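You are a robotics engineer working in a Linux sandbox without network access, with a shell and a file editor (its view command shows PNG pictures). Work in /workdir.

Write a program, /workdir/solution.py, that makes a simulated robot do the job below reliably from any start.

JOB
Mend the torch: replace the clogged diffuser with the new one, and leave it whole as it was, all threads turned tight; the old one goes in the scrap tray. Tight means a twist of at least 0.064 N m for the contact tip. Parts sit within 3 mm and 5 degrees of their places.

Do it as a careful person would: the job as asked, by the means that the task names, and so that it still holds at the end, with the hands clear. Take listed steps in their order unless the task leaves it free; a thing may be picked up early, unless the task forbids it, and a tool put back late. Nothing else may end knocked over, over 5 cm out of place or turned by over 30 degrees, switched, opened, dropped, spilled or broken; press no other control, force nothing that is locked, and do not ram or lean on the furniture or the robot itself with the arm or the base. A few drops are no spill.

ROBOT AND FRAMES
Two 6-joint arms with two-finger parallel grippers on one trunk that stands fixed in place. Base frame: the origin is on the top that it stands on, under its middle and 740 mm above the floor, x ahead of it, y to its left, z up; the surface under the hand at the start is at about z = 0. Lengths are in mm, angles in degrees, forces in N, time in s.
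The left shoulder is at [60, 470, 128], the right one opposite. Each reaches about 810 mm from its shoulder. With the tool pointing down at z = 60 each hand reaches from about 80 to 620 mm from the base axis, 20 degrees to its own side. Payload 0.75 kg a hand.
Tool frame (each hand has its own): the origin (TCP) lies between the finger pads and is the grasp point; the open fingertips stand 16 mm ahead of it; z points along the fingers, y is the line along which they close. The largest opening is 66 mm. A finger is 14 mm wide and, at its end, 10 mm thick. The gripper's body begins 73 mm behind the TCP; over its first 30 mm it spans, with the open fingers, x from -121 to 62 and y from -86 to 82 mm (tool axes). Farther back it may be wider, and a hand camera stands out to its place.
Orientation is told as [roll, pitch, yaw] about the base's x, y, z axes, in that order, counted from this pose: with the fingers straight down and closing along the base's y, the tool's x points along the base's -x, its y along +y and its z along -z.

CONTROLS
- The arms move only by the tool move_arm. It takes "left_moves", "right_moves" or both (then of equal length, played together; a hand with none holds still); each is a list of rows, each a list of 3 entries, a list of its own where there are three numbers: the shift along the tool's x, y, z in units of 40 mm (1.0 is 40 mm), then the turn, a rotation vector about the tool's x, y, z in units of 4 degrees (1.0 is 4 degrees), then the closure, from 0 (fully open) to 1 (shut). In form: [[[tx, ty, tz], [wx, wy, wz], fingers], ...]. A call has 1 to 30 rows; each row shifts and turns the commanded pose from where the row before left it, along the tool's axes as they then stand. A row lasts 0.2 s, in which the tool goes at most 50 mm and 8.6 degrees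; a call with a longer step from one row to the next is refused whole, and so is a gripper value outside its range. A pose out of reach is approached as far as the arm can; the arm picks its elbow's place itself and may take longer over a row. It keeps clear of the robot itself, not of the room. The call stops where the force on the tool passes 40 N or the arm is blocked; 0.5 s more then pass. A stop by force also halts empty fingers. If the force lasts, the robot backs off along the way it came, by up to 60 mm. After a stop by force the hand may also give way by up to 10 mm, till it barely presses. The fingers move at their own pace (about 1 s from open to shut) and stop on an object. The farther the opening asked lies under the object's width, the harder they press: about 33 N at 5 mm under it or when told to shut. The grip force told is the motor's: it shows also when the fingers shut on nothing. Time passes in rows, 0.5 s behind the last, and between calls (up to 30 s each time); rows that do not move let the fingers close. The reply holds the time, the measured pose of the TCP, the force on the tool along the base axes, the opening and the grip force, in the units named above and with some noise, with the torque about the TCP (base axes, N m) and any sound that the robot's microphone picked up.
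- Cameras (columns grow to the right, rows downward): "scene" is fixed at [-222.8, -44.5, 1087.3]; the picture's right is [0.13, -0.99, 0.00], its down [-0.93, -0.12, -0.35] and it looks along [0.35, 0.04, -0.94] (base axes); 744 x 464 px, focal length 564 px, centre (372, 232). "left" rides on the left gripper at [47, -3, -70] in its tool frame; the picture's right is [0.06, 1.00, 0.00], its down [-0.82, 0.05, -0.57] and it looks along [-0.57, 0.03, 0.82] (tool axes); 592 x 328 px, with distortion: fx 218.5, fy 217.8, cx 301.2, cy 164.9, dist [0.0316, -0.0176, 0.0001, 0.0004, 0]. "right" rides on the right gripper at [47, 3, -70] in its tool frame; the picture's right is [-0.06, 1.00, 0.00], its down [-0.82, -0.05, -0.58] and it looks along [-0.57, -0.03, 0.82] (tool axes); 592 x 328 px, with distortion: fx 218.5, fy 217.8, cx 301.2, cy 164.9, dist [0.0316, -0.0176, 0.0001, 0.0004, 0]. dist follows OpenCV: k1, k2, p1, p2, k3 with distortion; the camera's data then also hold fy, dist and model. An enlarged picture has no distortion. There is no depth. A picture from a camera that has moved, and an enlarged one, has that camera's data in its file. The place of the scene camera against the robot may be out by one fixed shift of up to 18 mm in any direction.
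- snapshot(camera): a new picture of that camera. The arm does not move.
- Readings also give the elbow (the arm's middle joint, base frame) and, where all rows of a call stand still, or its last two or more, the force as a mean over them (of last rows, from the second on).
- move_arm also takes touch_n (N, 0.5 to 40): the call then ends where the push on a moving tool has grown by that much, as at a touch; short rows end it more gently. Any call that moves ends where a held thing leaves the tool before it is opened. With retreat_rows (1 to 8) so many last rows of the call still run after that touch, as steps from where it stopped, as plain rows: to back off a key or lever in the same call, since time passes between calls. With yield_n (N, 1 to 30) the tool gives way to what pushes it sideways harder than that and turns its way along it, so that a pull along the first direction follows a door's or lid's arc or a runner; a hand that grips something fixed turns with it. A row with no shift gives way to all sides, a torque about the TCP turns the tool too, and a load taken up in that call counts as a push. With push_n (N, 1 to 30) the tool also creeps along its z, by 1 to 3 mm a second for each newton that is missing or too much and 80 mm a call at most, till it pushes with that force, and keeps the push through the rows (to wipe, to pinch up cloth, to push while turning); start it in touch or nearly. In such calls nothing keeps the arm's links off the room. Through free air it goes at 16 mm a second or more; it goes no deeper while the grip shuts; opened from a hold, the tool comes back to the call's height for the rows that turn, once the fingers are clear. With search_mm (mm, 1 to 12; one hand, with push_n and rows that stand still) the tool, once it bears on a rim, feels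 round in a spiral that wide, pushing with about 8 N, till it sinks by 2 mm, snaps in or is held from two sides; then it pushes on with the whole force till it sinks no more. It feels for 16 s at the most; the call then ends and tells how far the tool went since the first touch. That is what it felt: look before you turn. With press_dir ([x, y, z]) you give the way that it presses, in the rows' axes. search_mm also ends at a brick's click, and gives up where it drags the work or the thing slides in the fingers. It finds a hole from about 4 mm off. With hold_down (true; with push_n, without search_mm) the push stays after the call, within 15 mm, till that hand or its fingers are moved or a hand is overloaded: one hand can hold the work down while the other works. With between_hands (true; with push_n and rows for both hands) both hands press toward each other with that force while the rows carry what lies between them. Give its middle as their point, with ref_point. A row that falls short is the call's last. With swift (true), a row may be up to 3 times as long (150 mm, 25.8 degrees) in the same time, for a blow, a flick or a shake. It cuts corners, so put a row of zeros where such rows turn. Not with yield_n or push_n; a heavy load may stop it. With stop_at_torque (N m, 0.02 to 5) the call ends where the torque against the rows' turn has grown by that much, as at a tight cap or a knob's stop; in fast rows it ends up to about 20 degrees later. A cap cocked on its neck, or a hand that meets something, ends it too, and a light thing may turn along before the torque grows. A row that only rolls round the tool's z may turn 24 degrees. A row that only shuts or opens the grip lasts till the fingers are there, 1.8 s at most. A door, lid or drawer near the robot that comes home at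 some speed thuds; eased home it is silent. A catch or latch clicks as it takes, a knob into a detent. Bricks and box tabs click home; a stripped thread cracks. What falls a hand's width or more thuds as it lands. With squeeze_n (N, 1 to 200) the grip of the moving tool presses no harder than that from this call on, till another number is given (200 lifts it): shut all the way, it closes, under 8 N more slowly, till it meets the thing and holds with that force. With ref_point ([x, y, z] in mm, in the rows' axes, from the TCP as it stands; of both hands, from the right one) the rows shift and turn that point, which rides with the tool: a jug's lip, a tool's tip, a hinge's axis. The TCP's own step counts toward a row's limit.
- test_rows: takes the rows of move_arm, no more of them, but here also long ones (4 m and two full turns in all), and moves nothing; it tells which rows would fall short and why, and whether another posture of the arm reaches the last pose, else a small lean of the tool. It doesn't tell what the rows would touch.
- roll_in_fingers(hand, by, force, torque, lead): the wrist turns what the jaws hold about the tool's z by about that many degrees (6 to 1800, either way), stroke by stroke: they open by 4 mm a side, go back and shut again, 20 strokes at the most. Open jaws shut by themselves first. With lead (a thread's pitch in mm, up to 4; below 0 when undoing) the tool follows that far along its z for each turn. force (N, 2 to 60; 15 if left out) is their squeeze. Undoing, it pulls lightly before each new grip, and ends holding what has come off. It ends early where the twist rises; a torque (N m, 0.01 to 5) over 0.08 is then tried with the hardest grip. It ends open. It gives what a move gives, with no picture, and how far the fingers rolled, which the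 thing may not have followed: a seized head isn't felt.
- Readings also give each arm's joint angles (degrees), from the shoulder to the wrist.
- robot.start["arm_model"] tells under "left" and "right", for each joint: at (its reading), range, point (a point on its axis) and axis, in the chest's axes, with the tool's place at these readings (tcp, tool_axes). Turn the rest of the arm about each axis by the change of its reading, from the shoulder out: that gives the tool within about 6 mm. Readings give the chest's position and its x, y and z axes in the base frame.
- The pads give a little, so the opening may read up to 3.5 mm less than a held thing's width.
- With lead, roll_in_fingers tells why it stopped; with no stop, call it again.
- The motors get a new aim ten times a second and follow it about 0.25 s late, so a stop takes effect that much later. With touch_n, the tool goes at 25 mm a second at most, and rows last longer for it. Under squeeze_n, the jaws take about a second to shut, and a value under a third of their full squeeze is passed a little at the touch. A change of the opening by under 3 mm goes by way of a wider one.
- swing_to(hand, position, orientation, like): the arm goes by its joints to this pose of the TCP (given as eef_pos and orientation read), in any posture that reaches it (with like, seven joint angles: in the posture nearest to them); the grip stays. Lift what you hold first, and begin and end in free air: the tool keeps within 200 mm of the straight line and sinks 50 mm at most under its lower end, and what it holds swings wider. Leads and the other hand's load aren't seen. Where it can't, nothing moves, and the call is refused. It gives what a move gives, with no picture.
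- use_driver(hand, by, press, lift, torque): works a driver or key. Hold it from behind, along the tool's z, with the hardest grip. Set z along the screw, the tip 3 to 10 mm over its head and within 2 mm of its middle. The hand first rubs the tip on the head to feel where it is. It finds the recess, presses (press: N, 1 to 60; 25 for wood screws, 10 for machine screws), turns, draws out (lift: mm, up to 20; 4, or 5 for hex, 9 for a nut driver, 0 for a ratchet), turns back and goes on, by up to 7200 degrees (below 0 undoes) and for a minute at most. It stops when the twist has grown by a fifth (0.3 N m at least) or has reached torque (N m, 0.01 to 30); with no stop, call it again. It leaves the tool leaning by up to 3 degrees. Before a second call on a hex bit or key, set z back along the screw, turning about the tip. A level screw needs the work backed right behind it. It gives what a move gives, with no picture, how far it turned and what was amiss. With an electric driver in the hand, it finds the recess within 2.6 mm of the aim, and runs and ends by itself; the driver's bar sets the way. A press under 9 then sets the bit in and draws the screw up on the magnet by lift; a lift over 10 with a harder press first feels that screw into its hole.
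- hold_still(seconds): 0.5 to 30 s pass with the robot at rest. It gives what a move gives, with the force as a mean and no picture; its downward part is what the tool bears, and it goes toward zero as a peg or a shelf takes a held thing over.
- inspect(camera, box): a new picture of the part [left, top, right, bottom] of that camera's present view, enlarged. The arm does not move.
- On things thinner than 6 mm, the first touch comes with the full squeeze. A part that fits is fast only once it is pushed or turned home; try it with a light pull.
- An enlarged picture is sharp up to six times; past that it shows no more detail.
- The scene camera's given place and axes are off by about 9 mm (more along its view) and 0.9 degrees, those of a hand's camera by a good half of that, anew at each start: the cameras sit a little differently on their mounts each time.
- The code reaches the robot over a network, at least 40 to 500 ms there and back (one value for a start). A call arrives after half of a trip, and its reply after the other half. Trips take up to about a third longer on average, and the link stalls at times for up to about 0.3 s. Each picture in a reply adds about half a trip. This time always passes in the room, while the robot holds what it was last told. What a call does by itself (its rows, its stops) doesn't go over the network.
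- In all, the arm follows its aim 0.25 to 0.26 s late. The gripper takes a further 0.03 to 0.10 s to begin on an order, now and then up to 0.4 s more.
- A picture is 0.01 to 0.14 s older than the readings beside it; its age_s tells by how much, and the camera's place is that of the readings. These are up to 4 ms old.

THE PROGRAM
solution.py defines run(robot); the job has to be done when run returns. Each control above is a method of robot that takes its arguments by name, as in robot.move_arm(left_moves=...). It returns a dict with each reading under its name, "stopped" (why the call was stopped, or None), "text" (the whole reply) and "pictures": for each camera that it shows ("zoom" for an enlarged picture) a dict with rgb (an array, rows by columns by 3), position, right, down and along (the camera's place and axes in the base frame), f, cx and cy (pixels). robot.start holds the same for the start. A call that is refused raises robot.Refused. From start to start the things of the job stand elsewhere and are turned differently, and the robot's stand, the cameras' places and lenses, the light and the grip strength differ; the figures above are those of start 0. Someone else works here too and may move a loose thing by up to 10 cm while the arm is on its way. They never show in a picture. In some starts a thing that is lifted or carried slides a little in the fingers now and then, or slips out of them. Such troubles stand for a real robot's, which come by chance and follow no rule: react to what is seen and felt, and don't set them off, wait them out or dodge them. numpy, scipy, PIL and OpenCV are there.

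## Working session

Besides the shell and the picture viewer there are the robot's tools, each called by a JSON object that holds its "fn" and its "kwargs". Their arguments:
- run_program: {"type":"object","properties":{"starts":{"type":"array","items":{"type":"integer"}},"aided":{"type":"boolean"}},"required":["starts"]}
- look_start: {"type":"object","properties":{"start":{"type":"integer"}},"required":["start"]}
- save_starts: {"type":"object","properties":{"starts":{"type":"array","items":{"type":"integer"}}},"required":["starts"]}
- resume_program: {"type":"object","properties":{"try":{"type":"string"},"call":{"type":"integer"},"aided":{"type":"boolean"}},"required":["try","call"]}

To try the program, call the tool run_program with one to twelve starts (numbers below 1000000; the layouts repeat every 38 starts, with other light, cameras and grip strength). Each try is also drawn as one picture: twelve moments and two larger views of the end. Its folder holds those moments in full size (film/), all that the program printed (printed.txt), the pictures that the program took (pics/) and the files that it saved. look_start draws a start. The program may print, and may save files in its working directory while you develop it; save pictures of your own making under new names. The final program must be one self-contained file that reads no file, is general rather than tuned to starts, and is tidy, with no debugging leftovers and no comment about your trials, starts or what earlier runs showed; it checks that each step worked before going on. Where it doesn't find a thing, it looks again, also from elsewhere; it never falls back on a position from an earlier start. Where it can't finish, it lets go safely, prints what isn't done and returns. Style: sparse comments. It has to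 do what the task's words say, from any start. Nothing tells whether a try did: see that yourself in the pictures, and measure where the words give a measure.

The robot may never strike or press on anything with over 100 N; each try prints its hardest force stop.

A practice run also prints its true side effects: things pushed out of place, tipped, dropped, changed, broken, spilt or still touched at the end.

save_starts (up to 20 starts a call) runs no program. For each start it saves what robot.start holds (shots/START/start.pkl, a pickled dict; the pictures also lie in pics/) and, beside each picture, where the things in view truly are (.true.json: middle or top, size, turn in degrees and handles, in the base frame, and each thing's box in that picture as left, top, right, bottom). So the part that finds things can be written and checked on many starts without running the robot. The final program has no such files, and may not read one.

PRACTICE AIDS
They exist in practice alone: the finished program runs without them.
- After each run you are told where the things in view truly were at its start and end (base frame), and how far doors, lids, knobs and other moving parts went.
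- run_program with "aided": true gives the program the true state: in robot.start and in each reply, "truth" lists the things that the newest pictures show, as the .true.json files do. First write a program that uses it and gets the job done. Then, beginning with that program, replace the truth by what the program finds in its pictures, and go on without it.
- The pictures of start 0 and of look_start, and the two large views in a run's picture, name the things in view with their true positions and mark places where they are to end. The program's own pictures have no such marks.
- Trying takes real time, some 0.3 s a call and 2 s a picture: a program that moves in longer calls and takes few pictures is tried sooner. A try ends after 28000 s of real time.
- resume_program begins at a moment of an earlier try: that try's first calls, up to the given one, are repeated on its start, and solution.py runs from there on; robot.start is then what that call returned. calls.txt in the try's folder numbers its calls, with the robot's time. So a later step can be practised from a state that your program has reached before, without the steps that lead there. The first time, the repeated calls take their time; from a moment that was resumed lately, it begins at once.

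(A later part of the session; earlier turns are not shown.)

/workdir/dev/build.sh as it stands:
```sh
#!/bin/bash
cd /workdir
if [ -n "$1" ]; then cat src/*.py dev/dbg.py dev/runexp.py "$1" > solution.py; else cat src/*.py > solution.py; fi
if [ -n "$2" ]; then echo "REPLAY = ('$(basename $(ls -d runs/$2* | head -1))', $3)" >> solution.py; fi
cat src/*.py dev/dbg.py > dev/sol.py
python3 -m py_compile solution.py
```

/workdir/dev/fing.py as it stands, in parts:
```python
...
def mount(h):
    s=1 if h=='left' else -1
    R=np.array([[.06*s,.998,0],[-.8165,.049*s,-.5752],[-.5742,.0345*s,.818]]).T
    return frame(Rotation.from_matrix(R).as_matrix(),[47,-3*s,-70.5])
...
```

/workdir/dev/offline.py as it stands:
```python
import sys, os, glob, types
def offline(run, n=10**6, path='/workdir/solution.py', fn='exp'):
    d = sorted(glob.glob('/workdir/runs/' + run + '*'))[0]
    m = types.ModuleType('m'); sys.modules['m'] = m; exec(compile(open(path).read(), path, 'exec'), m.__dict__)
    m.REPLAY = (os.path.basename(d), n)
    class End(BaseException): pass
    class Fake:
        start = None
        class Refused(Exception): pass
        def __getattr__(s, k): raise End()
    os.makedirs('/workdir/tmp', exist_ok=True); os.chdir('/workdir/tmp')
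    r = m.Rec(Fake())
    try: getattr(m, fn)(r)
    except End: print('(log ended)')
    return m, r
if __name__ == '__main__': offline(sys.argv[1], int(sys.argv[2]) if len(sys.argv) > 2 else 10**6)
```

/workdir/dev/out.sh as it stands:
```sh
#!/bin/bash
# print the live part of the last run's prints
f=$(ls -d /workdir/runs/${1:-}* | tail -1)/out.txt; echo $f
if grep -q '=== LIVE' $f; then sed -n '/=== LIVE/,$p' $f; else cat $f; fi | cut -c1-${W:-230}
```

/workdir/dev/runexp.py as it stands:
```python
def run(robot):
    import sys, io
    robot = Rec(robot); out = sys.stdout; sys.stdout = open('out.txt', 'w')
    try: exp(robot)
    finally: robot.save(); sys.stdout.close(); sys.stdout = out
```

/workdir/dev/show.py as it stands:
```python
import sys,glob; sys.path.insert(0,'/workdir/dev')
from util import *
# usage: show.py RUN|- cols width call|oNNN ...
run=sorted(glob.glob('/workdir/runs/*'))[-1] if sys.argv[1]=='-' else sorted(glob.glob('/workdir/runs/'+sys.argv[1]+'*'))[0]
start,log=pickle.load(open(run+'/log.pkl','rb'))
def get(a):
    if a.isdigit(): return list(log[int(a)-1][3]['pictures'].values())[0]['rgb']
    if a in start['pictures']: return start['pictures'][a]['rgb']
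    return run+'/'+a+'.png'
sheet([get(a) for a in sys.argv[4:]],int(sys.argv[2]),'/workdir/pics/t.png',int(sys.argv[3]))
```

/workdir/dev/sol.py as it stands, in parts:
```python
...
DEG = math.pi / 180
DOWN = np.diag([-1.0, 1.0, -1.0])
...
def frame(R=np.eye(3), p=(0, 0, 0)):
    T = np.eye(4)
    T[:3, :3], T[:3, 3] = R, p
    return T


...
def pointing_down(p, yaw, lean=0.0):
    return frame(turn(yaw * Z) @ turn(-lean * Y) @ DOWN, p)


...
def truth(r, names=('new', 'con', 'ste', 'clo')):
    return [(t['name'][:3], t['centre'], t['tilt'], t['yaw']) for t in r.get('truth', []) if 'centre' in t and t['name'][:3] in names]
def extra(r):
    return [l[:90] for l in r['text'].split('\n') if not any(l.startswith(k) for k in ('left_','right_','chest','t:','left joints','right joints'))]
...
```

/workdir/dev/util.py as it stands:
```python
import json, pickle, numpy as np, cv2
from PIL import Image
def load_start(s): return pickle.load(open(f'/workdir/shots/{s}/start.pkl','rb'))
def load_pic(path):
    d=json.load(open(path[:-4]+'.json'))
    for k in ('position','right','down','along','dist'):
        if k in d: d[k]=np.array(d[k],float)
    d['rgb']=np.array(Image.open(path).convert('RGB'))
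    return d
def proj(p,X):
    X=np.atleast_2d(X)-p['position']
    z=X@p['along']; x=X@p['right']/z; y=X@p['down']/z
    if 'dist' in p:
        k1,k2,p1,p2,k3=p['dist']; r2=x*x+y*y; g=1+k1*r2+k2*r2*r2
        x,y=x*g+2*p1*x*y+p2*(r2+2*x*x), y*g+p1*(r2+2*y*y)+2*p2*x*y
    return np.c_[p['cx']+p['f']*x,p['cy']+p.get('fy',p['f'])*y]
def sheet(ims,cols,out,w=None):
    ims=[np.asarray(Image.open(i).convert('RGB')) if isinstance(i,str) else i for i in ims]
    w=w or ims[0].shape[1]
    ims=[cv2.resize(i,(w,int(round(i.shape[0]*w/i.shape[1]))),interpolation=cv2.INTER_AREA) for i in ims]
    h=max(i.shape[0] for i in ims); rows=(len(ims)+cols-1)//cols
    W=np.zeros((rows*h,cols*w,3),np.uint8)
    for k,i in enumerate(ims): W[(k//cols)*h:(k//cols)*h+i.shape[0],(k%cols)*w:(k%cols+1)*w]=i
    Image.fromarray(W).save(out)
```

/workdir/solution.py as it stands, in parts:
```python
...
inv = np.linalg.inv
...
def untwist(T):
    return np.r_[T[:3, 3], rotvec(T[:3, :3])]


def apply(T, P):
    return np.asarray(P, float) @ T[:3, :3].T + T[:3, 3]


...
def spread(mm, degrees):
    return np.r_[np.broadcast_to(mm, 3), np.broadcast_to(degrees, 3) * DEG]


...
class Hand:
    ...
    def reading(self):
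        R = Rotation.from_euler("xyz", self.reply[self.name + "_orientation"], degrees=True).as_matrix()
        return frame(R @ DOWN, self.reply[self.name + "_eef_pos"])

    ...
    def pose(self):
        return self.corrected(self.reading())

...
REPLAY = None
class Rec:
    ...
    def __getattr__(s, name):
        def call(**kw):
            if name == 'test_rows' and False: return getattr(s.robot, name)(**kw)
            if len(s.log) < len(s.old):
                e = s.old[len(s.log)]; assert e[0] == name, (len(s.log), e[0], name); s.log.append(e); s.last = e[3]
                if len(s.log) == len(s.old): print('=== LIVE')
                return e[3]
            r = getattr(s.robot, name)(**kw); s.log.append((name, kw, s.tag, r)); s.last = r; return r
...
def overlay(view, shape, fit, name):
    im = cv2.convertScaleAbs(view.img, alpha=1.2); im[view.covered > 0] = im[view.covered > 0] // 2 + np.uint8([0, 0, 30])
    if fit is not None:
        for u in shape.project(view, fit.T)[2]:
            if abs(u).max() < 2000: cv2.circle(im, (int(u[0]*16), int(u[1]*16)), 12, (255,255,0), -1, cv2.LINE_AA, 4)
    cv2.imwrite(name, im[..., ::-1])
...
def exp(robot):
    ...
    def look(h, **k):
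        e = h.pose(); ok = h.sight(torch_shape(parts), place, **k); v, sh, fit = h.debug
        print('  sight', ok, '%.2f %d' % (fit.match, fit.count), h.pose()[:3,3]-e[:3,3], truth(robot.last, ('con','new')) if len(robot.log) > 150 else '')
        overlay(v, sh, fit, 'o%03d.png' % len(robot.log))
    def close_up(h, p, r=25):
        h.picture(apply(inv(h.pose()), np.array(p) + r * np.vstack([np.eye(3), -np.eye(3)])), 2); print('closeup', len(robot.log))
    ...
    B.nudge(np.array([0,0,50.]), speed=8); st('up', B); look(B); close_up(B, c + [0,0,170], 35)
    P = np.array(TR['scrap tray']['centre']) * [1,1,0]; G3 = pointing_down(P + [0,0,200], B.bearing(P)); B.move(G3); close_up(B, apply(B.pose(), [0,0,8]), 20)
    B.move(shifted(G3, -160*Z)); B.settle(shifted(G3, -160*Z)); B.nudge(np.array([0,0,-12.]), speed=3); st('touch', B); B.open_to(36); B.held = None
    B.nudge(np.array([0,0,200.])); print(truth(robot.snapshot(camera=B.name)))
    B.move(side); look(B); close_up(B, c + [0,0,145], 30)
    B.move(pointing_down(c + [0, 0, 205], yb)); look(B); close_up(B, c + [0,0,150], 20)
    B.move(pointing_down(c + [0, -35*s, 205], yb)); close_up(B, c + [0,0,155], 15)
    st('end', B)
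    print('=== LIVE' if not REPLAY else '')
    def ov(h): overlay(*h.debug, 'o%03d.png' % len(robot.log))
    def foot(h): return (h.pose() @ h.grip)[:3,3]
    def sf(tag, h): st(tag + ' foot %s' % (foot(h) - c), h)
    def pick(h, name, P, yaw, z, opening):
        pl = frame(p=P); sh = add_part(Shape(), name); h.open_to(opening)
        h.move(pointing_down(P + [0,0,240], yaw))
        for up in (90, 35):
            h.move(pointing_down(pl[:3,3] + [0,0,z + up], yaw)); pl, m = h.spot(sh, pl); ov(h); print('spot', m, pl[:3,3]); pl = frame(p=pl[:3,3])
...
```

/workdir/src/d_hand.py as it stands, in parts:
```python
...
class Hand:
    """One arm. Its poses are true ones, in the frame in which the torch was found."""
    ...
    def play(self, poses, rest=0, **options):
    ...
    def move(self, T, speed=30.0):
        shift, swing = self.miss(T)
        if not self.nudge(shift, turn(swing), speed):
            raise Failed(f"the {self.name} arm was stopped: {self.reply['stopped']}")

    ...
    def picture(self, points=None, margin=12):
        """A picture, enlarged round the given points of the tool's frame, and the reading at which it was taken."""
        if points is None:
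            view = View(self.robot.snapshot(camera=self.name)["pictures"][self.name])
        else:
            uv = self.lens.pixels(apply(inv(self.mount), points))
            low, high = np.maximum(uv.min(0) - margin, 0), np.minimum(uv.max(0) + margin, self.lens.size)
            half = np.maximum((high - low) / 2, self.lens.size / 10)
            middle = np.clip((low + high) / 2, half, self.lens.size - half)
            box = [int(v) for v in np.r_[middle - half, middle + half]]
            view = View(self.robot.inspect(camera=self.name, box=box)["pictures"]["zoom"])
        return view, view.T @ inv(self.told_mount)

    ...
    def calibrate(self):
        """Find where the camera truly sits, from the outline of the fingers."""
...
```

```bash
cd /workdir && grep pulled $(ls -d runs/* | tail -1)/out.txt | awk '{printf "%s/%s ", $3, $(NF-5)}'; W=200 dev/out.sh
```

```text
0.2/-21.3 0.1/-20.1 0.1/-16.6 0.2/-21.3 0.0/-18.7 0.2/-19.2 0.2/-16.8 0.1/-22.3 0.2/-13.8 0.1/-16.5 0.2/-17.5 8.8/-4.1 /workdir/runs/018_start0/out.txt
=== LIVE
spot 0.9764705882352941 [  73.26 -201.87    0.16]
spot 0.9529411764705882 [  73.14 -202.06   -0.37]
spot 0.8117647058823529 [  73.05 -201.45   -1.35] [('new', [74.0, -202.0, 11.0], 0, 156.0), ('con', [177.0, 240.0, 243.0], 0, -140.0), ('ste', [152.0, 228.0, 38.0], 0, -80.0), ('clo', [169.0, -261.0, 
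#168 at t 217.2 [  73.35 -202.3    20.48] tilt [-0.09 -0.08] yaw 86.8 sup 2.4 tz 0.02 w 39.9 0.2 
#169 shut t 218.7 [  73.43 -202.31   19.78] tilt [-0.08  0.02] yaw 86.8 sup 1.0 tz 0.04 w 16.6 33.2 
[-0.84  0.   21.13] 0.9122807017543859 [ 0.31 -0.25 20.94] [-0.73  0.33]
  sight True 1.00 237 [ 0.21 -0.11 -0.14] [('new', [144.0, -11.0, 214.0], 1, 149.0), ('con', [177.0, 240.0, 243.0], 0, -140.0)]
grip 0.8771929824561403 [ 0.33 -0.27 20.98] [-1.01  0.58]
  sight True 0.97 209 [-0.09  0.13  0.15] [('new', [145.0, -9.0, 192.0], 1, 149.0), ('con', [177.0, 240.0, 243.0], 0, -140.0)]
True
  sight True 0.96 180 [ 0.16  0.02 -0.06] [('new', [143.0, -10.0, 182.0], 1, 149.0), ('con', [177.0, 240.0, 243.0], 0, -140.0)]
#186 hover foot [ -0.05   0.02 169.14] t 233.6 [144.84  -9.93 190.12] tilt [-0.28  0.89] yaw 79.7 sup -1.4 tz 0.03 w 16.6 33.2 
#188 down [('new', [143.0, -9.0, 181.0], 1, 149.0)] foot [  0.06   0.59 168.73] t 234.7 [144.94  -9.43 189.71] tilt [-0.24  1.09] yaw 79.7 sup 2.1 tz 0.02 w 16.6 33.0 
#190 down [('new', [143.0, -10.0, 178.0], 1, 149.0)] foot [ -0.05   0.06 165.03] t 235.8 [144.83  -9.96 186.01] tilt [-0.24  1.09] yaw 79.7 sup 3.3 tz 0.02 w 16.6 33.3 
#192 down [('new', [143.0, -10.0, 178.0], 1, 149.0)] foot [ -0.02   0.11 165.01] t 236.8 [144.83 -10.06 185.99] tilt [-0.16  1.48] yaw 79.7 sup 4.8 tz -0.02 w 16.6 33.1 
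#194 down [('new', [143.0, -10.0, 178.0], 2, 149.0)] foot [ -0.01   0.15 165.01] t 237.9 [144.83 -10.06 185.99] tilt [-0.14  1.58] yaw 79.7 sup 7.5 tz 0.01 w 16.6 32.4 
#196 down [('new', [143.0, -10.0, 178.0], 2, 149.0)] foot [  0.02   0.13 164.99] t 238.9 [144.83 -10.26 185.97] tilt [-0.04  2.07] yaw 79.7 sup 10.5 tz 0.03 w 16.6 33.1 
#198 down [('new', [143.0, -10.0, 178.0], 2, 149.0)] foot [  0.15   0.17 164.97] t 240.0 [144.93 -10.36 185.95] tilt [0.03 2.46] yaw 79.7 sup 13.2 tz 0.01 w 16.6 33.4 
#200 down [('new', [145.0, -11.0, 172.0], 2, 148.0)] foot [  1.31  -0.55 158.78] t 241.0 [146.11 -11.   179.76] tilt [0.   2.26] yaw 79.5 sup 3.4 tz 0.0 w 16.6 33.2 
#202 down [('new', [145.0, -10.0, 169.0], 2, 148.0)] foot [  1.5   -0.56 156.08] t 242.1 [146.3  -11.02 177.06] tilt [-0.    2.26] yaw 79.6 sup 3.2 tz -0.01 w 16.6 33.0 
#204 down [('new', [145.0, -10.0, 166.0], 2, 148.0)] foot [  1.49  -0.38 153.38] t 243.1 [146.29 -10.84 174.36] tilt [-0.    2.26] yaw 79.6 sup 2.2 tz -0.01 w 16.6 32.9 
  sight True 0.98 345 [ 0.14 -0.15 -0.04] [('new', [145.0, -10.0, 156.0], 0, 146.0), ('con', [177.0, 240.0, 244.0], 0, -140.0)]
  sight True 0.97 214 [ 0.12 -0.64 -0.19] [('new', [145.0, -10.0, 156.0], 0, 146.0), ('con', [145.0, -4.0, 216.0], 0, -140.0)]
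grip 0.6619718309859155 [-1.36  0.17 27.37] [-0.2  -0.06]
  sight True 0.95 206 [ 0.03 -0.1   0.04] [('new', [145.0, -10.0, 156.0], 0, 146.0), ('con', [146.0, -9.0, 202.0], 0, -140.0)]
False
  sight True 0.96 193 [-0.11 -0.05 -0.08] [('new', [145.0, -10.0, 156.0], 0, 146.0), ('con', [145.0, -8.0, 194.0], 1, -140.0)]
#224 hover foot [ -0.58  -0.23 173.51] t 261.5 [143.96  -8.67 200.87] tilt [ 0.12 -0.53] yaw -80.1 sup -0.9 tz -0.01 w 11.0 32.9 
#226 down [('con', [145.0, -10.0, 194.0], 1, -140.0)] foot [ -0.27  -2.02 172.98] t 262.6 [144.24 -10.27 200.33] tilt [ 0.19 -0.93] yaw -80.0 sup 0.9 tz 0.01 w 11.0 32.9 
#228 down [('con', [145.0, -9.0, 189.0], 1, -140.0)] foot [ -0.48  -1.51 168.99] t 263.7 [144.05  -9.85 196.35] tilt [ 0.15 -0.73] yaw -80.1 sup 1.1 tz 0.02 w 11.0 33.0 
#230 down [('con', [145.0, -9.0, 185.0], 1, -140.0)] foot [ -0.17  -1.13 164.88] t 264.7 [144.35  -9.42 192.23] tilt [ 0.17 -0.82] yaw -80.2 sup -0.4 tz 0.0 w 11.0 33.0 
#232 down [('con', [145.0, -9.0, 184.0], 2, -140.0)] foot [ -0.44  -1.61 163.65] t 265.9 [144.05  -9.71 190.99] tilt [ 0.23 -1.22] yaw -80.2 sup 0.3 tz -0.02 w 11.0 33.3 
#234 down [('con', [145.0, -10.0, 183.0], 0, -140.0)] foot [ -0.13  -2.15 162.83] t 267.0 [144.34 -10.11 190.16] tilt [ 0.28 -1.52] yaw -80.1 sup 3.6 tz 0.01 w 11.0 32.6 
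```

```bash
cd /workdir && ls runs/018_start0/o*.png | tail -14 | xargs -n1 basename | tr '\n' ' '; python3 dev/show.py - 3 620 o168 o170 o174 o175 o186 189 o209 o213 o224
```

```text
o155.png o163.png o165.png o168.png o170.png o173.png o174.png o176.png o186.png o207.png o210.png o211.png o213.png o224.png Traceback (most recent call last):
  File "/workdir/dev/show.py", line 10, in <module>
    sheet([get(a) for a in sys.argv[4:]],int(sys.argv[2]),'/workdir/pics/t.png',int(sys.argv[3]))
           ~~~^^^
  File "/workdir/dev/show.py", line 7, in get
    if a.isdigit(): return list(log[int(a)-1][3]['pictures'].values())[0]['rgb']
                           ~~~~~~~~~~~~~~~~~~~~~~~~~~~~~~~~~~~~~~~~~~~^^^
IndexError: list index out of range
```

```bash
cd /workdir && python3 dev/show.py - 3 620 o168 o174 o176 o186 187 193 o211 o213 o224
```

```text
Traceback (most recent call last):
  File "/workdir/dev/show.py", line 10, in <module>
    sheet([get(a) for a in sys.argv[4:]],int(sys.argv[2]),'/workdir/pics/t.png',int(sys.argv[3]))
           ~~~^^^
  File "/workdir/dev/show.py", line 7, in get
    if a.isdigit(): return list(log[int(a)-1][3]['pictures'].values())[0]['rgb']
                           ~~~~~~~~~~~~~~~~~~~~~~~~~~~~~~~~~~~~~~~~~~~^^^
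IndexError: list index out of range
```

```bash
cd /workdir && python3 dev/show.py - 3 620 o168 o174 o176 o186 188 194 o211 o213 o224 && echo ok
```

```text
ok
```

View /workdir/pics/t.png

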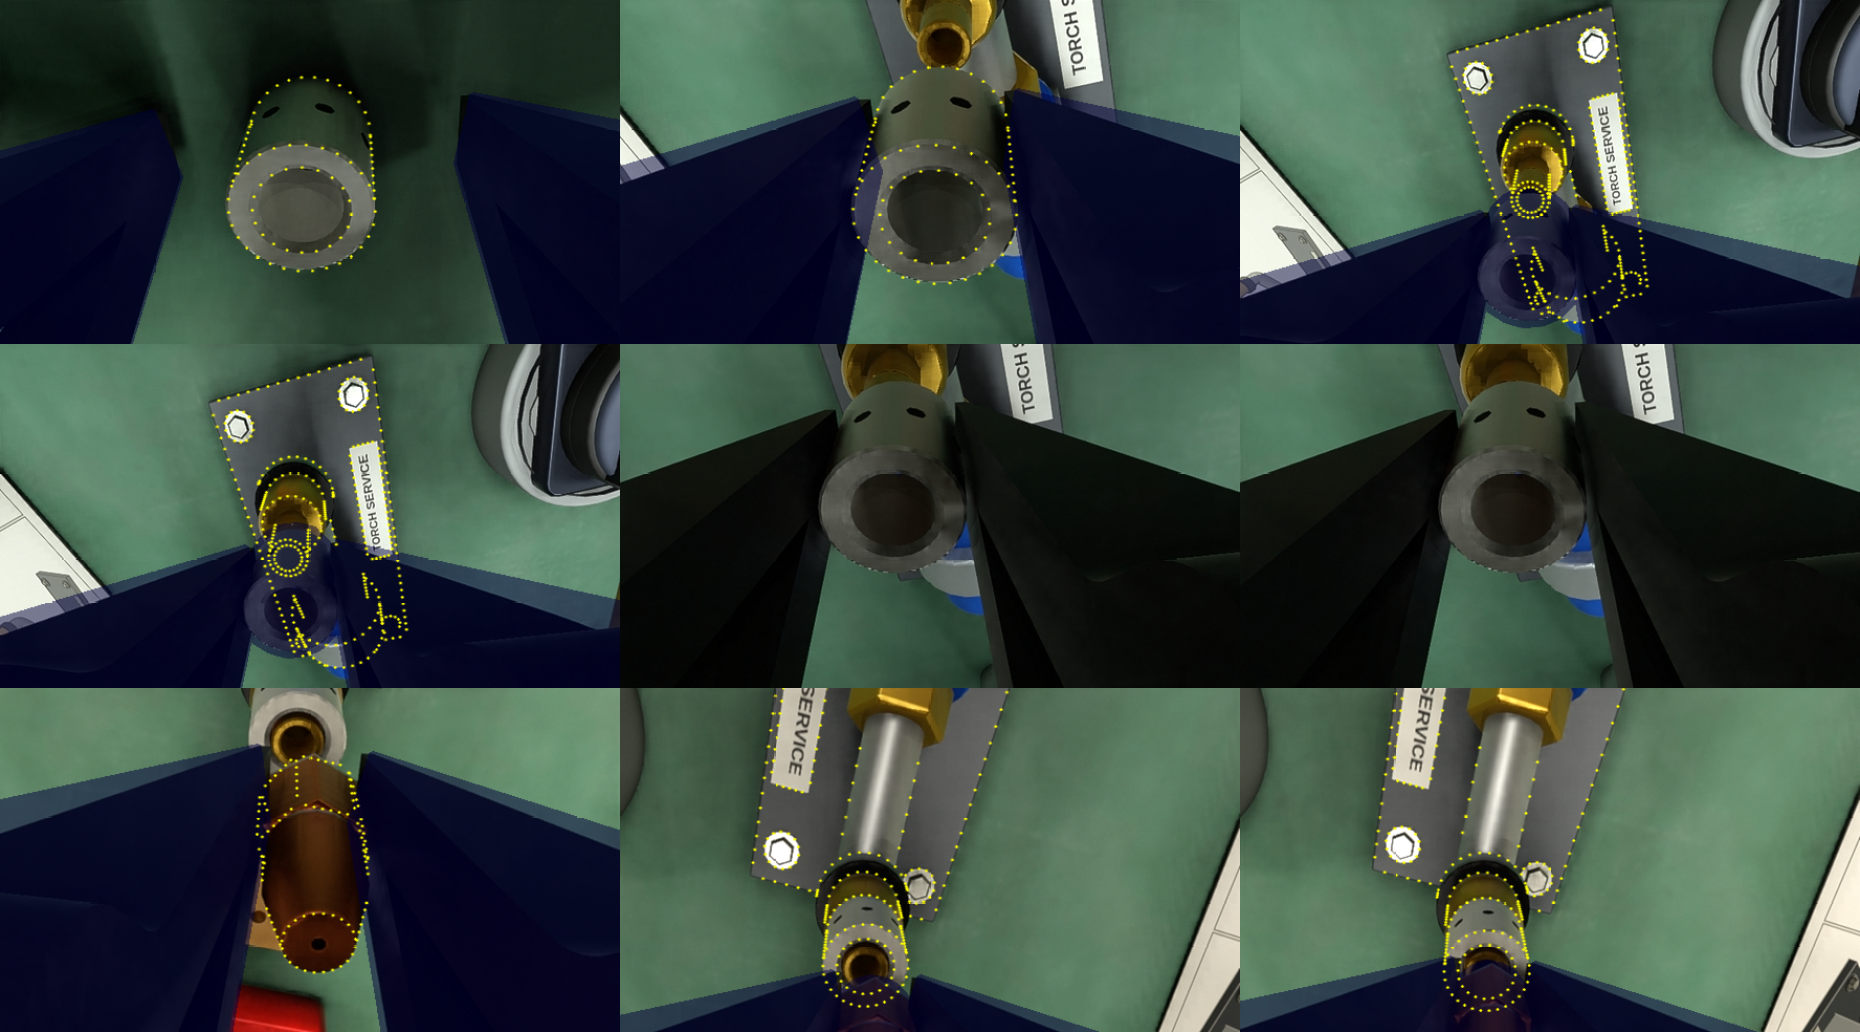

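```bash
cd /workdir && python3 - <<'EOF' | sed -n '/LIVE/,$p' | grep -v "^#\|spot" | cut -c1-220
import sys; sys.path.insert(0,'/workdir/dev')
from offline import *
s=open('/workdir/solution.py').read()
s=s.replace("        overlay(v, sh, fit, 'o%03d.png' % len(robot.log))\n","        print('    raw', apply(h.mount @ fit.T, [0,0,167]), np.degrees((h.mount @ fit.T)[:2,2]), 'filt', apply(inv(h.pose()) @ place, [0,0,167]), np.degrees((inv(h.pose()) @ place)[:2,2]), 'pic-read', untwist(inv(h.reading()) @ v.T @ inv(h.told_mount))/spread(1,1))\n")
s=s.replace("print('=== LIVE' if not REPLAY else '')","print('=== LIVE')")
open('/workdir/tmp/s.py','w').write(s)
offline('018',path='/workdir/tmp/s.py')
EOF
```

```text
=== LIVE
[-0.84  0.   21.13] 0.9122807017543859 [ 0.31 -0.25 20.94] [-0.73  0.33]
  sight True 1.00 237 [ 0.21 -0.11 -0.14] [('new', [144.0, -11.0, 214.0], 1, 149.0), ('con', [177.0, 240.0, 243.0], 0, -140.0)]
    raw [ 0.86 -1.28 54.12] [-1.08  0.26] filt [-0.01  0.15 54.45] [-1.15  0.26] pic-read [-0.81  1.53  0.1   0.03  0.05  0.04]
grip 0.8771929824561403 [ 0.33 -0.27 20.98] [-1.01  0.58]
  sight True 0.97 209 [-0.09  0.13  0.15] [('new', [145.0, -9.0, 192.0], 1, 149.0), ('con', [177.0, 240.0, 243.0], 0, -140.0)]
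    raw [ 2.9  -0.91 33.62] [-1.13  0.34] filt [ 1.98  0.88 33.93] [-1.24  0.34] pic-read [-0.92  1.75  0.66 -0.02  0.09 -0.02]
True
  sight True 0.96 180 [ 0.16  0.02 -0.06] [('new', [143.0, -10.0, 182.0], 1, 149.0), ('con', [177.0, 240.0, 243.0], 0, -140.0)]
    raw [ 1.41 -1.86 22.6 ] [-0.76  0.42] filt [ 0.37 -0.34 23.12] [-0.83  0.43] pic-read [-0.96  1.56  0.47  0.01  0.06  0.04]
  sight True 0.98 345 [ 0.14 -0.15 -0.04] [('new', [145.0, -10.0, 156.0], 0, 146.0), ('con', [177.0, 240.0, 244.0], 0, -140.0)]
    raw [-0.25 -2.29 60.89] [-1.8   0.47] filt [-0.67 -0.83 61.1 ] [-1.83  0.5 ] pic-read [-0.51  1.6   0.17  0.05  0.07  0.05]
  sight True 0.97 214 [ 0.12 -0.64 -0.19] [('new', [145.0, -10.0, 156.0], 0, 146.0), ('con', [145.0, -4.0, 216.0], 0, -140.0)]
    raw [-7.02 -0.73 55.04] [0.3  0.11] filt [-5.8  -0.06 55.1 ] [0.25 0.05] pic-read [ 1.44  0.52 -0.35 -0.07 -0.01 -0.02]
grip 0.6619718309859155 [-1.36  0.17 27.37] [-0.2  -0.06]
  sight True 0.95 206 [ 0.03 -0.1   0.04] [('new', [145.0, -10.0, 156.0], 0, 146.0), ('con', [146.0, -9.0, 202.0], 0, -140.0)]
    raw [-1.43 -0.67 41.76] [-0.01  0.09] filt [-0.3  -0.01 41.61] [-0.05  0.04] pic-read [ 1.25  0.56 -0.01 -0.06 -0.03 -0.03]
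False
  sight True 0.96 193 [-0.11 -0.05 -0.08] [('new', [145.0, -10.0, 156.0], 0, 146.0), ('con', [145.0, -8.0, 194.0], 1, -140.0)]
    raw [-2.44  0.1  33.78] [-0.58  0.13] filt [-1.17  0.78 33.88] [-0.54  0.03] pic-read [ 1.34  0.58 -0.15 -0.11 -0.04 -0.07]
=== LIVE
```

```bash
cd /workdir && python3 - <<'EOF'
import sys; sys.path.insert(0,'dev')
from sol import *
def rd(r,h): return frame(Rotation.from_euler('xyz',r[h+'_orientation'],degrees=True).as_matrix()@DOWN, r[h+'_eef_pos'])
def cam(p): return frame(Rotation.from_matrix(np.column_stack([p['right'],p['down'],p['along']])).as_matrix(), p['position'])
for run in ('018_start0','008_start2'):
  start,log=pickle.load(open('runs/%s/log.pkl'%run,'rb'))
  for h in ('left','right'):
    M0=inv(rd(start,h))@cam(start['pictures'][h]); print(run,h,'start',M0[:3,3])
    last=start; out=[]
    for i,e in enumerate(log):
        r=e[3]
        if h+'_eef_pos' in r: last=r
        elif e[1].get('camera')==h:
            p=list(r['pictures'].values())[0]; out.append(np.r_[(inv(rd(last,h))@cam(p))[:3,3], last[h+'_grip_width'], i])
    out=np.array(out); print(out[::max(1,len(out)//7)]); print('  mean',out.mean(0)[:3],'sd',out.std(0)[:3])
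EOF
```

```text
018_start0 left start [ 46.15  -2.1  -71.32]
[[ 46.96  -1.37 -71.61  66.1    1.  ]
 [ 47.27  -1.65 -71.29  66.1    7.  ]
 [ 47.86  -1.54 -71.21  44.8   17.  ]
 [ 47.48  -1.8  -71.21  24.2   40.  ]
 [ 47.55  -1.6  -71.23  11.   118.  ]
 [ 47.82  -1.56 -71.02  11.   125.  ]
 [ 47.51  -1.71 -71.86  11.   210.  ]
 [ 47.54  -1.71 -71.44  11.   223.  ]
 [ 47.38  -1.59 -71.42  11.   227.  ]
 [ 47.69  -1.54 -71.28  11.   231.  ]]
  mean [ 47.57  -1.69 -71.36] sd [0.26 0.31 0.21]
018_start0 right start [ 48.44   2.47 -70.52]
[[ 48.24   3.54 -70.45  66.     3.  ]
 [ 47.33   3.95 -70.31  66.   122.  ]
 [ 47.73   4.   -70.54  16.8  136.  ]
 [ 47.47   3.99 -69.99  35.6  152.  ]
 [ 47.65   4.31 -70.16  39.9  164.  ]
 [ 47.41   4.18 -69.94  16.6  175.  ]
 [ 47.49   4.12 -70.51  16.6  193.  ]
 [ 47.85   4.1  -70.16  16.6  203.  ]]
  mean [ 47.56   4.07 -70.32] sd [0.25 0.14 0.22]
008_start2 left start [ 47.98  -3.37 -70.83]
[[ 47.63  -3.92 -70.8   13.9   87.  ]
 [ 47.49  -3.91 -70.8   65.6   91.  ]
 [ 46.98  -3.58 -70.71  65.6   96.  ]
 [ 46.27  -3.34 -70.85  65.6  100.  ]
 [ 46.95  -3.61 -70.75  65.6  104.  ]
 [ 46.4   -3.51 -69.65  65.6  115.  ]
 [ 47.15  -3.64 -70.89  65.6  126.  ]
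 [ 46.97  -3.78 -70.62  65.6  137.  ]
 [ 47.24  -3.63 -70.61  65.6  148.  ]
 [ 46.74  -3.61 -70.84  65.6  159.  ]]
  mean [ 46.94  -3.63 -70.83] sd [0.44 0.2  0.39]
008_start2 right start [ 46.46   3.06 -70.24]
[[ 46.98   2.25 -70.25  13.6    2.  ]
 [ 46.71   2.08 -70.35  65.9    6.  ]
 [ 46.94   1.98 -70.24  65.9   11.  ]
 [ 46.58   2.42 -70.12  65.9   15.  ]
 [ 46.95   2.09 -70.09  65.9   19.  ]
 [ 47.18   2.42 -69.9   65.9   30.  ]
 [ 47.03   1.68 -70.04  65.9   41.  ]
 [ 46.9    1.7  -70.48  65.9   52.  ]
 [ 47.13   2.01 -70.41  65.9   63.  ]
 [ 47.05   2.17 -70.29  65.9   74.  ]]
  mean [ 47.     2.07 -70.24] sd [0.21 0.19 0.19]
```

```bash
cd /workdir
cat > dev/e2.py <<'EOF'
def exp(robot):
    def show(tag, r, pic=True):
        print('#%d'%len(robot.log), tag, r['t'], r['left_eef_pos'], 'j6', r['left_joint angles'][6], 'w', r['left_grip_width'], r['left_grasp_force'], 'tz', r['left_ft_torque'][2], (r['stopped'] or '')[:70], [e for e in extra(r) if not e.startswith('stopped')], truth(robot.inspect(camera='left', box=[240,90,360,210]), ('con',)) if pic else '')
    O = [0,0,0]
    def roll(deg, g, step=20): 
        n = max(1, math.ceil(abs(deg)/step)); return [[O, [0,0,deg/n/4], g]]*n
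    op = 1-24/66
    r = robot.move_arm(left_moves=roll(-60, 1) + [[O,O,1]]); show('ccw', r)
    r = robot.move_arm(left_moves=[[[0,0,2/40],O,1]] + roll(120, 1, 10) + [[O,O,1]]); show('cw', r)
    r = robot.move_arm(left_moves=[[[0,0,-6/40],O,1]]*2 + [[O,O,1]]*2); show('pull', r)
    r = robot.move_arm(left_moves=[[[0,0,8/40],O,1]] + [[O,O,1]]); show('back', r)
    for i in range(14):
        r = robot.move_arm(left_moves=[[O,O,op]] + roll(r['left_joint angles'][6] - 60, op)+[[O,O,op]])
        r = robot.move_arm(left_moves=[[O,O,1]]*2, squeeze_n=20)
        r = robot.move_arm(left_moves=roll(120, 1, 10), stop_at_torque=0.1); show('roll', r)
        if r['stopped'] or r['left_grip_width'] < 5: break
    r = robot.hold_still(seconds=2); show('hold', r)
    r = robot.move_arm(left_moves=[[O,O,1]]*2, squeeze_n=200)
    for i in range(16):
        r = robot.move_arm(left_moves=roll(1 if i < 8 else 3, 1) + [[O,O,1]]*6); show('more', r)
EOF
dev/build.sh dev/e2.py
```

```text
(no output)
```

{"fn": "resume_program", "kwargs": {"try": "018_start0", "call": 234, "aided": true}}

```text
start 0: the program ran to its end; ended at 392 s after 87 calls; force stops 0; side effects: contact tip is still touched; picture: runs/019_start0/film.png
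truly, at the start (base frame, mm): new diffuser middle [74.0, -202.0, 11.0], turned 156.0 degrees; contact tip middle [145.0, -10.0, 179.0], turned -90.0 degrees; steel gas nozzle middle [145.0, -10.0, 163.0], turned -90.0 degrees; scrap tray top [165.0, -270.0, 4.0], turned -90.0 degrees; scrap tray middle [165.0, -270.0, 15.0], turned -90.0 degrees; leaflet middle [426.0, -57.0, 133.0], turned -78.0 degrees; tip block middle [165.0, -140.0, 8.0], turned -90.0 degrees
truly, at the end (base frame, mm): new diffuser middle [145.0, -10.0, 156.0], turned 146.0 degrees; contact tip middle [145.0, -10.0, 179.0], turned -141.0 degrees; steel gas nozzle middle [152.0, 227.0, 38.0], turned -80.0 degrees; clogged diffuser middle [166.0, -264.0, 15.0], turned -113.0 degrees; scrap tray top [165.0, -270.0, 4.0], turned -90.0 degrees; tip block middle [165.0, -140.0, 8.0], turned -90.0 degrees; scrap tray middle [165.0, -270.0, 15.0], turned -90.0 degrees; leaflet middle [426.0, -57.0, 133.0], turned -78.0 degrees
```

```bash
cd /workdir && W=200 dev/out.sh
```

```text
/workdir/runs/019_start0/out.txt
#1 ccw 269.3 [133.9, -11.9, 194.0] j6 58.7 w 11.7 32.6 tz -0.06  [] [('con', [145.0, -10.0, 183.0], 0, -138.0)]
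#3 cw 272.7 [141.7, -10.4, 193.7] j6 -60.0 w 11.6 33.1 tz 0.05  [] [('con', [145.0, -10.0, 183.0], 0, 102.0)]
#5 pull 274.2 [141.7, -10.5, 193.8] j6 -60.1 w 11.6 32.8 tz 0.11  [] [('con', [145.0, -10.0, 183.0], 0, 102.0)]
#7 back 275.2 [141.7, -10.6, 193.8] j6 -60.1 w 11.6 32.6 tz 0.02  [] [('con', [145.0, -10.0, 183.0], 0, 101.0)]
#11 roll 282.4 [139.1, -12.9, 190.5] j6 -60.1 w 11.8 18.9 tz 0.03  [] [('con', [145.0, -10.0, 182.0], 0, -19.0)]
#15 roll 290.0 [140.2, -11.9, 189.4] j6 -59.5 w 12.0 18.2 tz 0.04  [] [('con', [145.0, -10.0, 182.0], 0, -139.0)]
#19 roll 296.9 [139.8, -12.5, 189.5] j6 -60.3 w 11.4 19.4 tz 0.04  [] [('con', [145.0, -10.0, 182.0], 0, 100.0)]
#23 roll 304.1 [140.0, -11.9, 190.3] j6 -59.9 w 11.6 18.1 tz 0.06  [] [('con', [145.0, -10.0, 181.0], 0, -19.0)]
#27 roll 311.0 [140.2, -11.7, 191.1] j6 -60.0 w 11.9 18.7 tz 0.03  [] [('con', [145.0, -10.0, 181.0], 0, -139.0)]
#31 roll 318.4 [140.0, -11.8, 192.2] j6 -60.0 w 11.7 18.7 tz 0.07  [] [('con', [145.0, -10.0, 181.0], 0, 101.0)]
#35 roll 325.6 [140.0, -11.8, 193.2] j6 -60.0 w 11.7 19.3 tz 0.02  [] [('con', [145.0, -10.0, 180.0], 0, -19.0)]
#39 roll 332.5 [140.6, -11.5, 192.6] j6 -60.2 w 11.6 18.8 tz 0.06  [] [('con', [145.0, -10.0, 180.0], 0, -139.0)]
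#43 roll 339.9 [139.5, -12.1, 193.2] j6 -60.1 w 11.4 19.2 tz 0.01  [] [('con', [145.0, -10.0, 180.0], 0, 101.0)]
#47 roll 347.8 [140.4, -11.3, 193.0] j6 -59.8 w 11.8 18.8 tz 0.05  [] [('con', [145.0, -10.0, 179.0], 0, -19.0)]
#51 roll 355.2 [139.9, -11.8, 192.7] j6 -57.2 w 12.0 19.0 tz -0.05 stopped in row 12 (left hand): the torque grew by the amount asked; th [] [('con', [145.0, -10.0, 179.0], 0, -134.0)]
#53 hold 357.9 [139.9, -11.8, 192.8] j6 -56.9 w 12.0 18.7 tz 0.02  [] [('con', [145.0, -10.0, 179.0], 0, -134.0)]
#56 more 360.9 [140.0, -11.9, 192.8] j6 -57.3 w 11.6 33.4 tz 0.08  [] [('con', [145.0, -10.0, 179.0], 0, -134.0)]
#58 more 362.9 [140.1, -11.9, 192.8] j6 -58.3 w 11.6 32.5 tz 0.18  [] [('con', [145.0, -10.0, 179.0], 0, -135.0)]
#60 more 364.9 [140.1, -11.9, 192.8] j6 -59.0 w 11.6 33.3 tz 0.07  [] [('con', [145.0, -10.0, 179.0], 0, -136.0)]
#62 more 367.0 [140.1, -11.9, 192.8] j6 -60.1 w 11.6 32.9 tz 0.11  [] [('con', [145.0, -10.0, 179.0], 0, -137.0)]
#64 more 369.0 [140.1, -11.9, 192.8] j6 -61.1 w 11.6 33.1 tz 0.13  [] [('con', [145.0, -10.0, 179.0], 0, -138.0)]
#66 more 371.1 [140.1, -12.0, 192.8] j6 -62.3 w 11.6 33.0 tz 0.13  [] [('con', [145.0, -10.0, 179.0], 0, -139.0)]
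#68 more 373.1 [140.2, -12.0, 192.8] j6 -63.1 w 11.6 32.9 tz 0.09  [] [('con', [145.0, -10.0, 179.0], 0, -140.0)]
#70 more 375.1 [140.2, -12.0, 192.8] j6 -64.1 w 11.6 33.7 tz 0.16  [] [('con', [145.0, -10.0, 179.0], 0, -141.0)]
#72 more 377.2 [140.4, -12.0, 192.8] j6 -66.3 w 11.7 33.6 tz 0.32  [] [('con', [145.0, -10.0, 179.0], 0, -141.0)]
#74 more 379.2 [140.5, -12.2, 192.9] j6 -68.7 w 11.8 33.1 tz 0.31  [] [('con', [145.0, -10.0, 179.0], 0, -141.0)]
#76 more 381.3 [140.6, -12.3, 192.9] j6 -72.0 w 11.6 32.9 tz 0.37  [] [('con', [145.0, -10.0, 179.0], 0, -141.0)]
#78 more 383.3 [140.5, -12.4, 192.9] j6 -74.9 w 12.1 32.4 tz 0.32  [] [('con', [145.0, -10.0, 179.0], 0, -141.0)]
#80 more 385.4 [140.8, -12.4, 192.9] j6 -77.7 w 12.6 32.7 tz 0.31  [] [('con', [145.0, -10.0, 179.0], 0, -141.0)]
#82 more 387.4 [140.5, -12.6, 193.0] j6 -81.1 w 12.7 32.8 tz 0.27  [] [('con', [145.0, -10.0, 179.0], 0, -141.0)]
#84 more 389.4 [140.5, -12.6, 193.1] j6 -84.5 w 12.6 33.0 tz 0.21  [] [('con', [145.0, -10.0, 179.0], 0, -141.0)]
#86 more 391.5 [140.8, -12.6, 193.1] j6 -87.6 w 12.7 33.3 tz 0.22  [] [('con', [145.0, -10.0, 179.0], 0, -141.0)]
```

```bash
cd /workdir
python3 - <<'EOF'
p='/workdir/src/d_hand.py'; s=open(p).read()
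s=s.replace("return view, view.T @ inv(self.told_mount)","return view, self.reading()")
open(p,'w').write(s)
EOF
cat > dev/e5.py <<'EOF'
def exp(robot):
    for n in ('left', 'right'):
        h = Hand(robot, n); s = h.side
        h.move(pointing_down([120, -280*s, 325], 75*s*DEG)); h.play([], 2); print(h.calibrate(), h.mount[:3,3])
        h.move(pointing_down([120, -260*s, 345], 85*s*DEG, 28*DEG)); h.play([], 2); print(h.calibrate(), h.mount[:3,3])
    robot.snapshot(camera='scene')
EOF
dev/build.sh dev/e5.py
```

```text
(no output)
```

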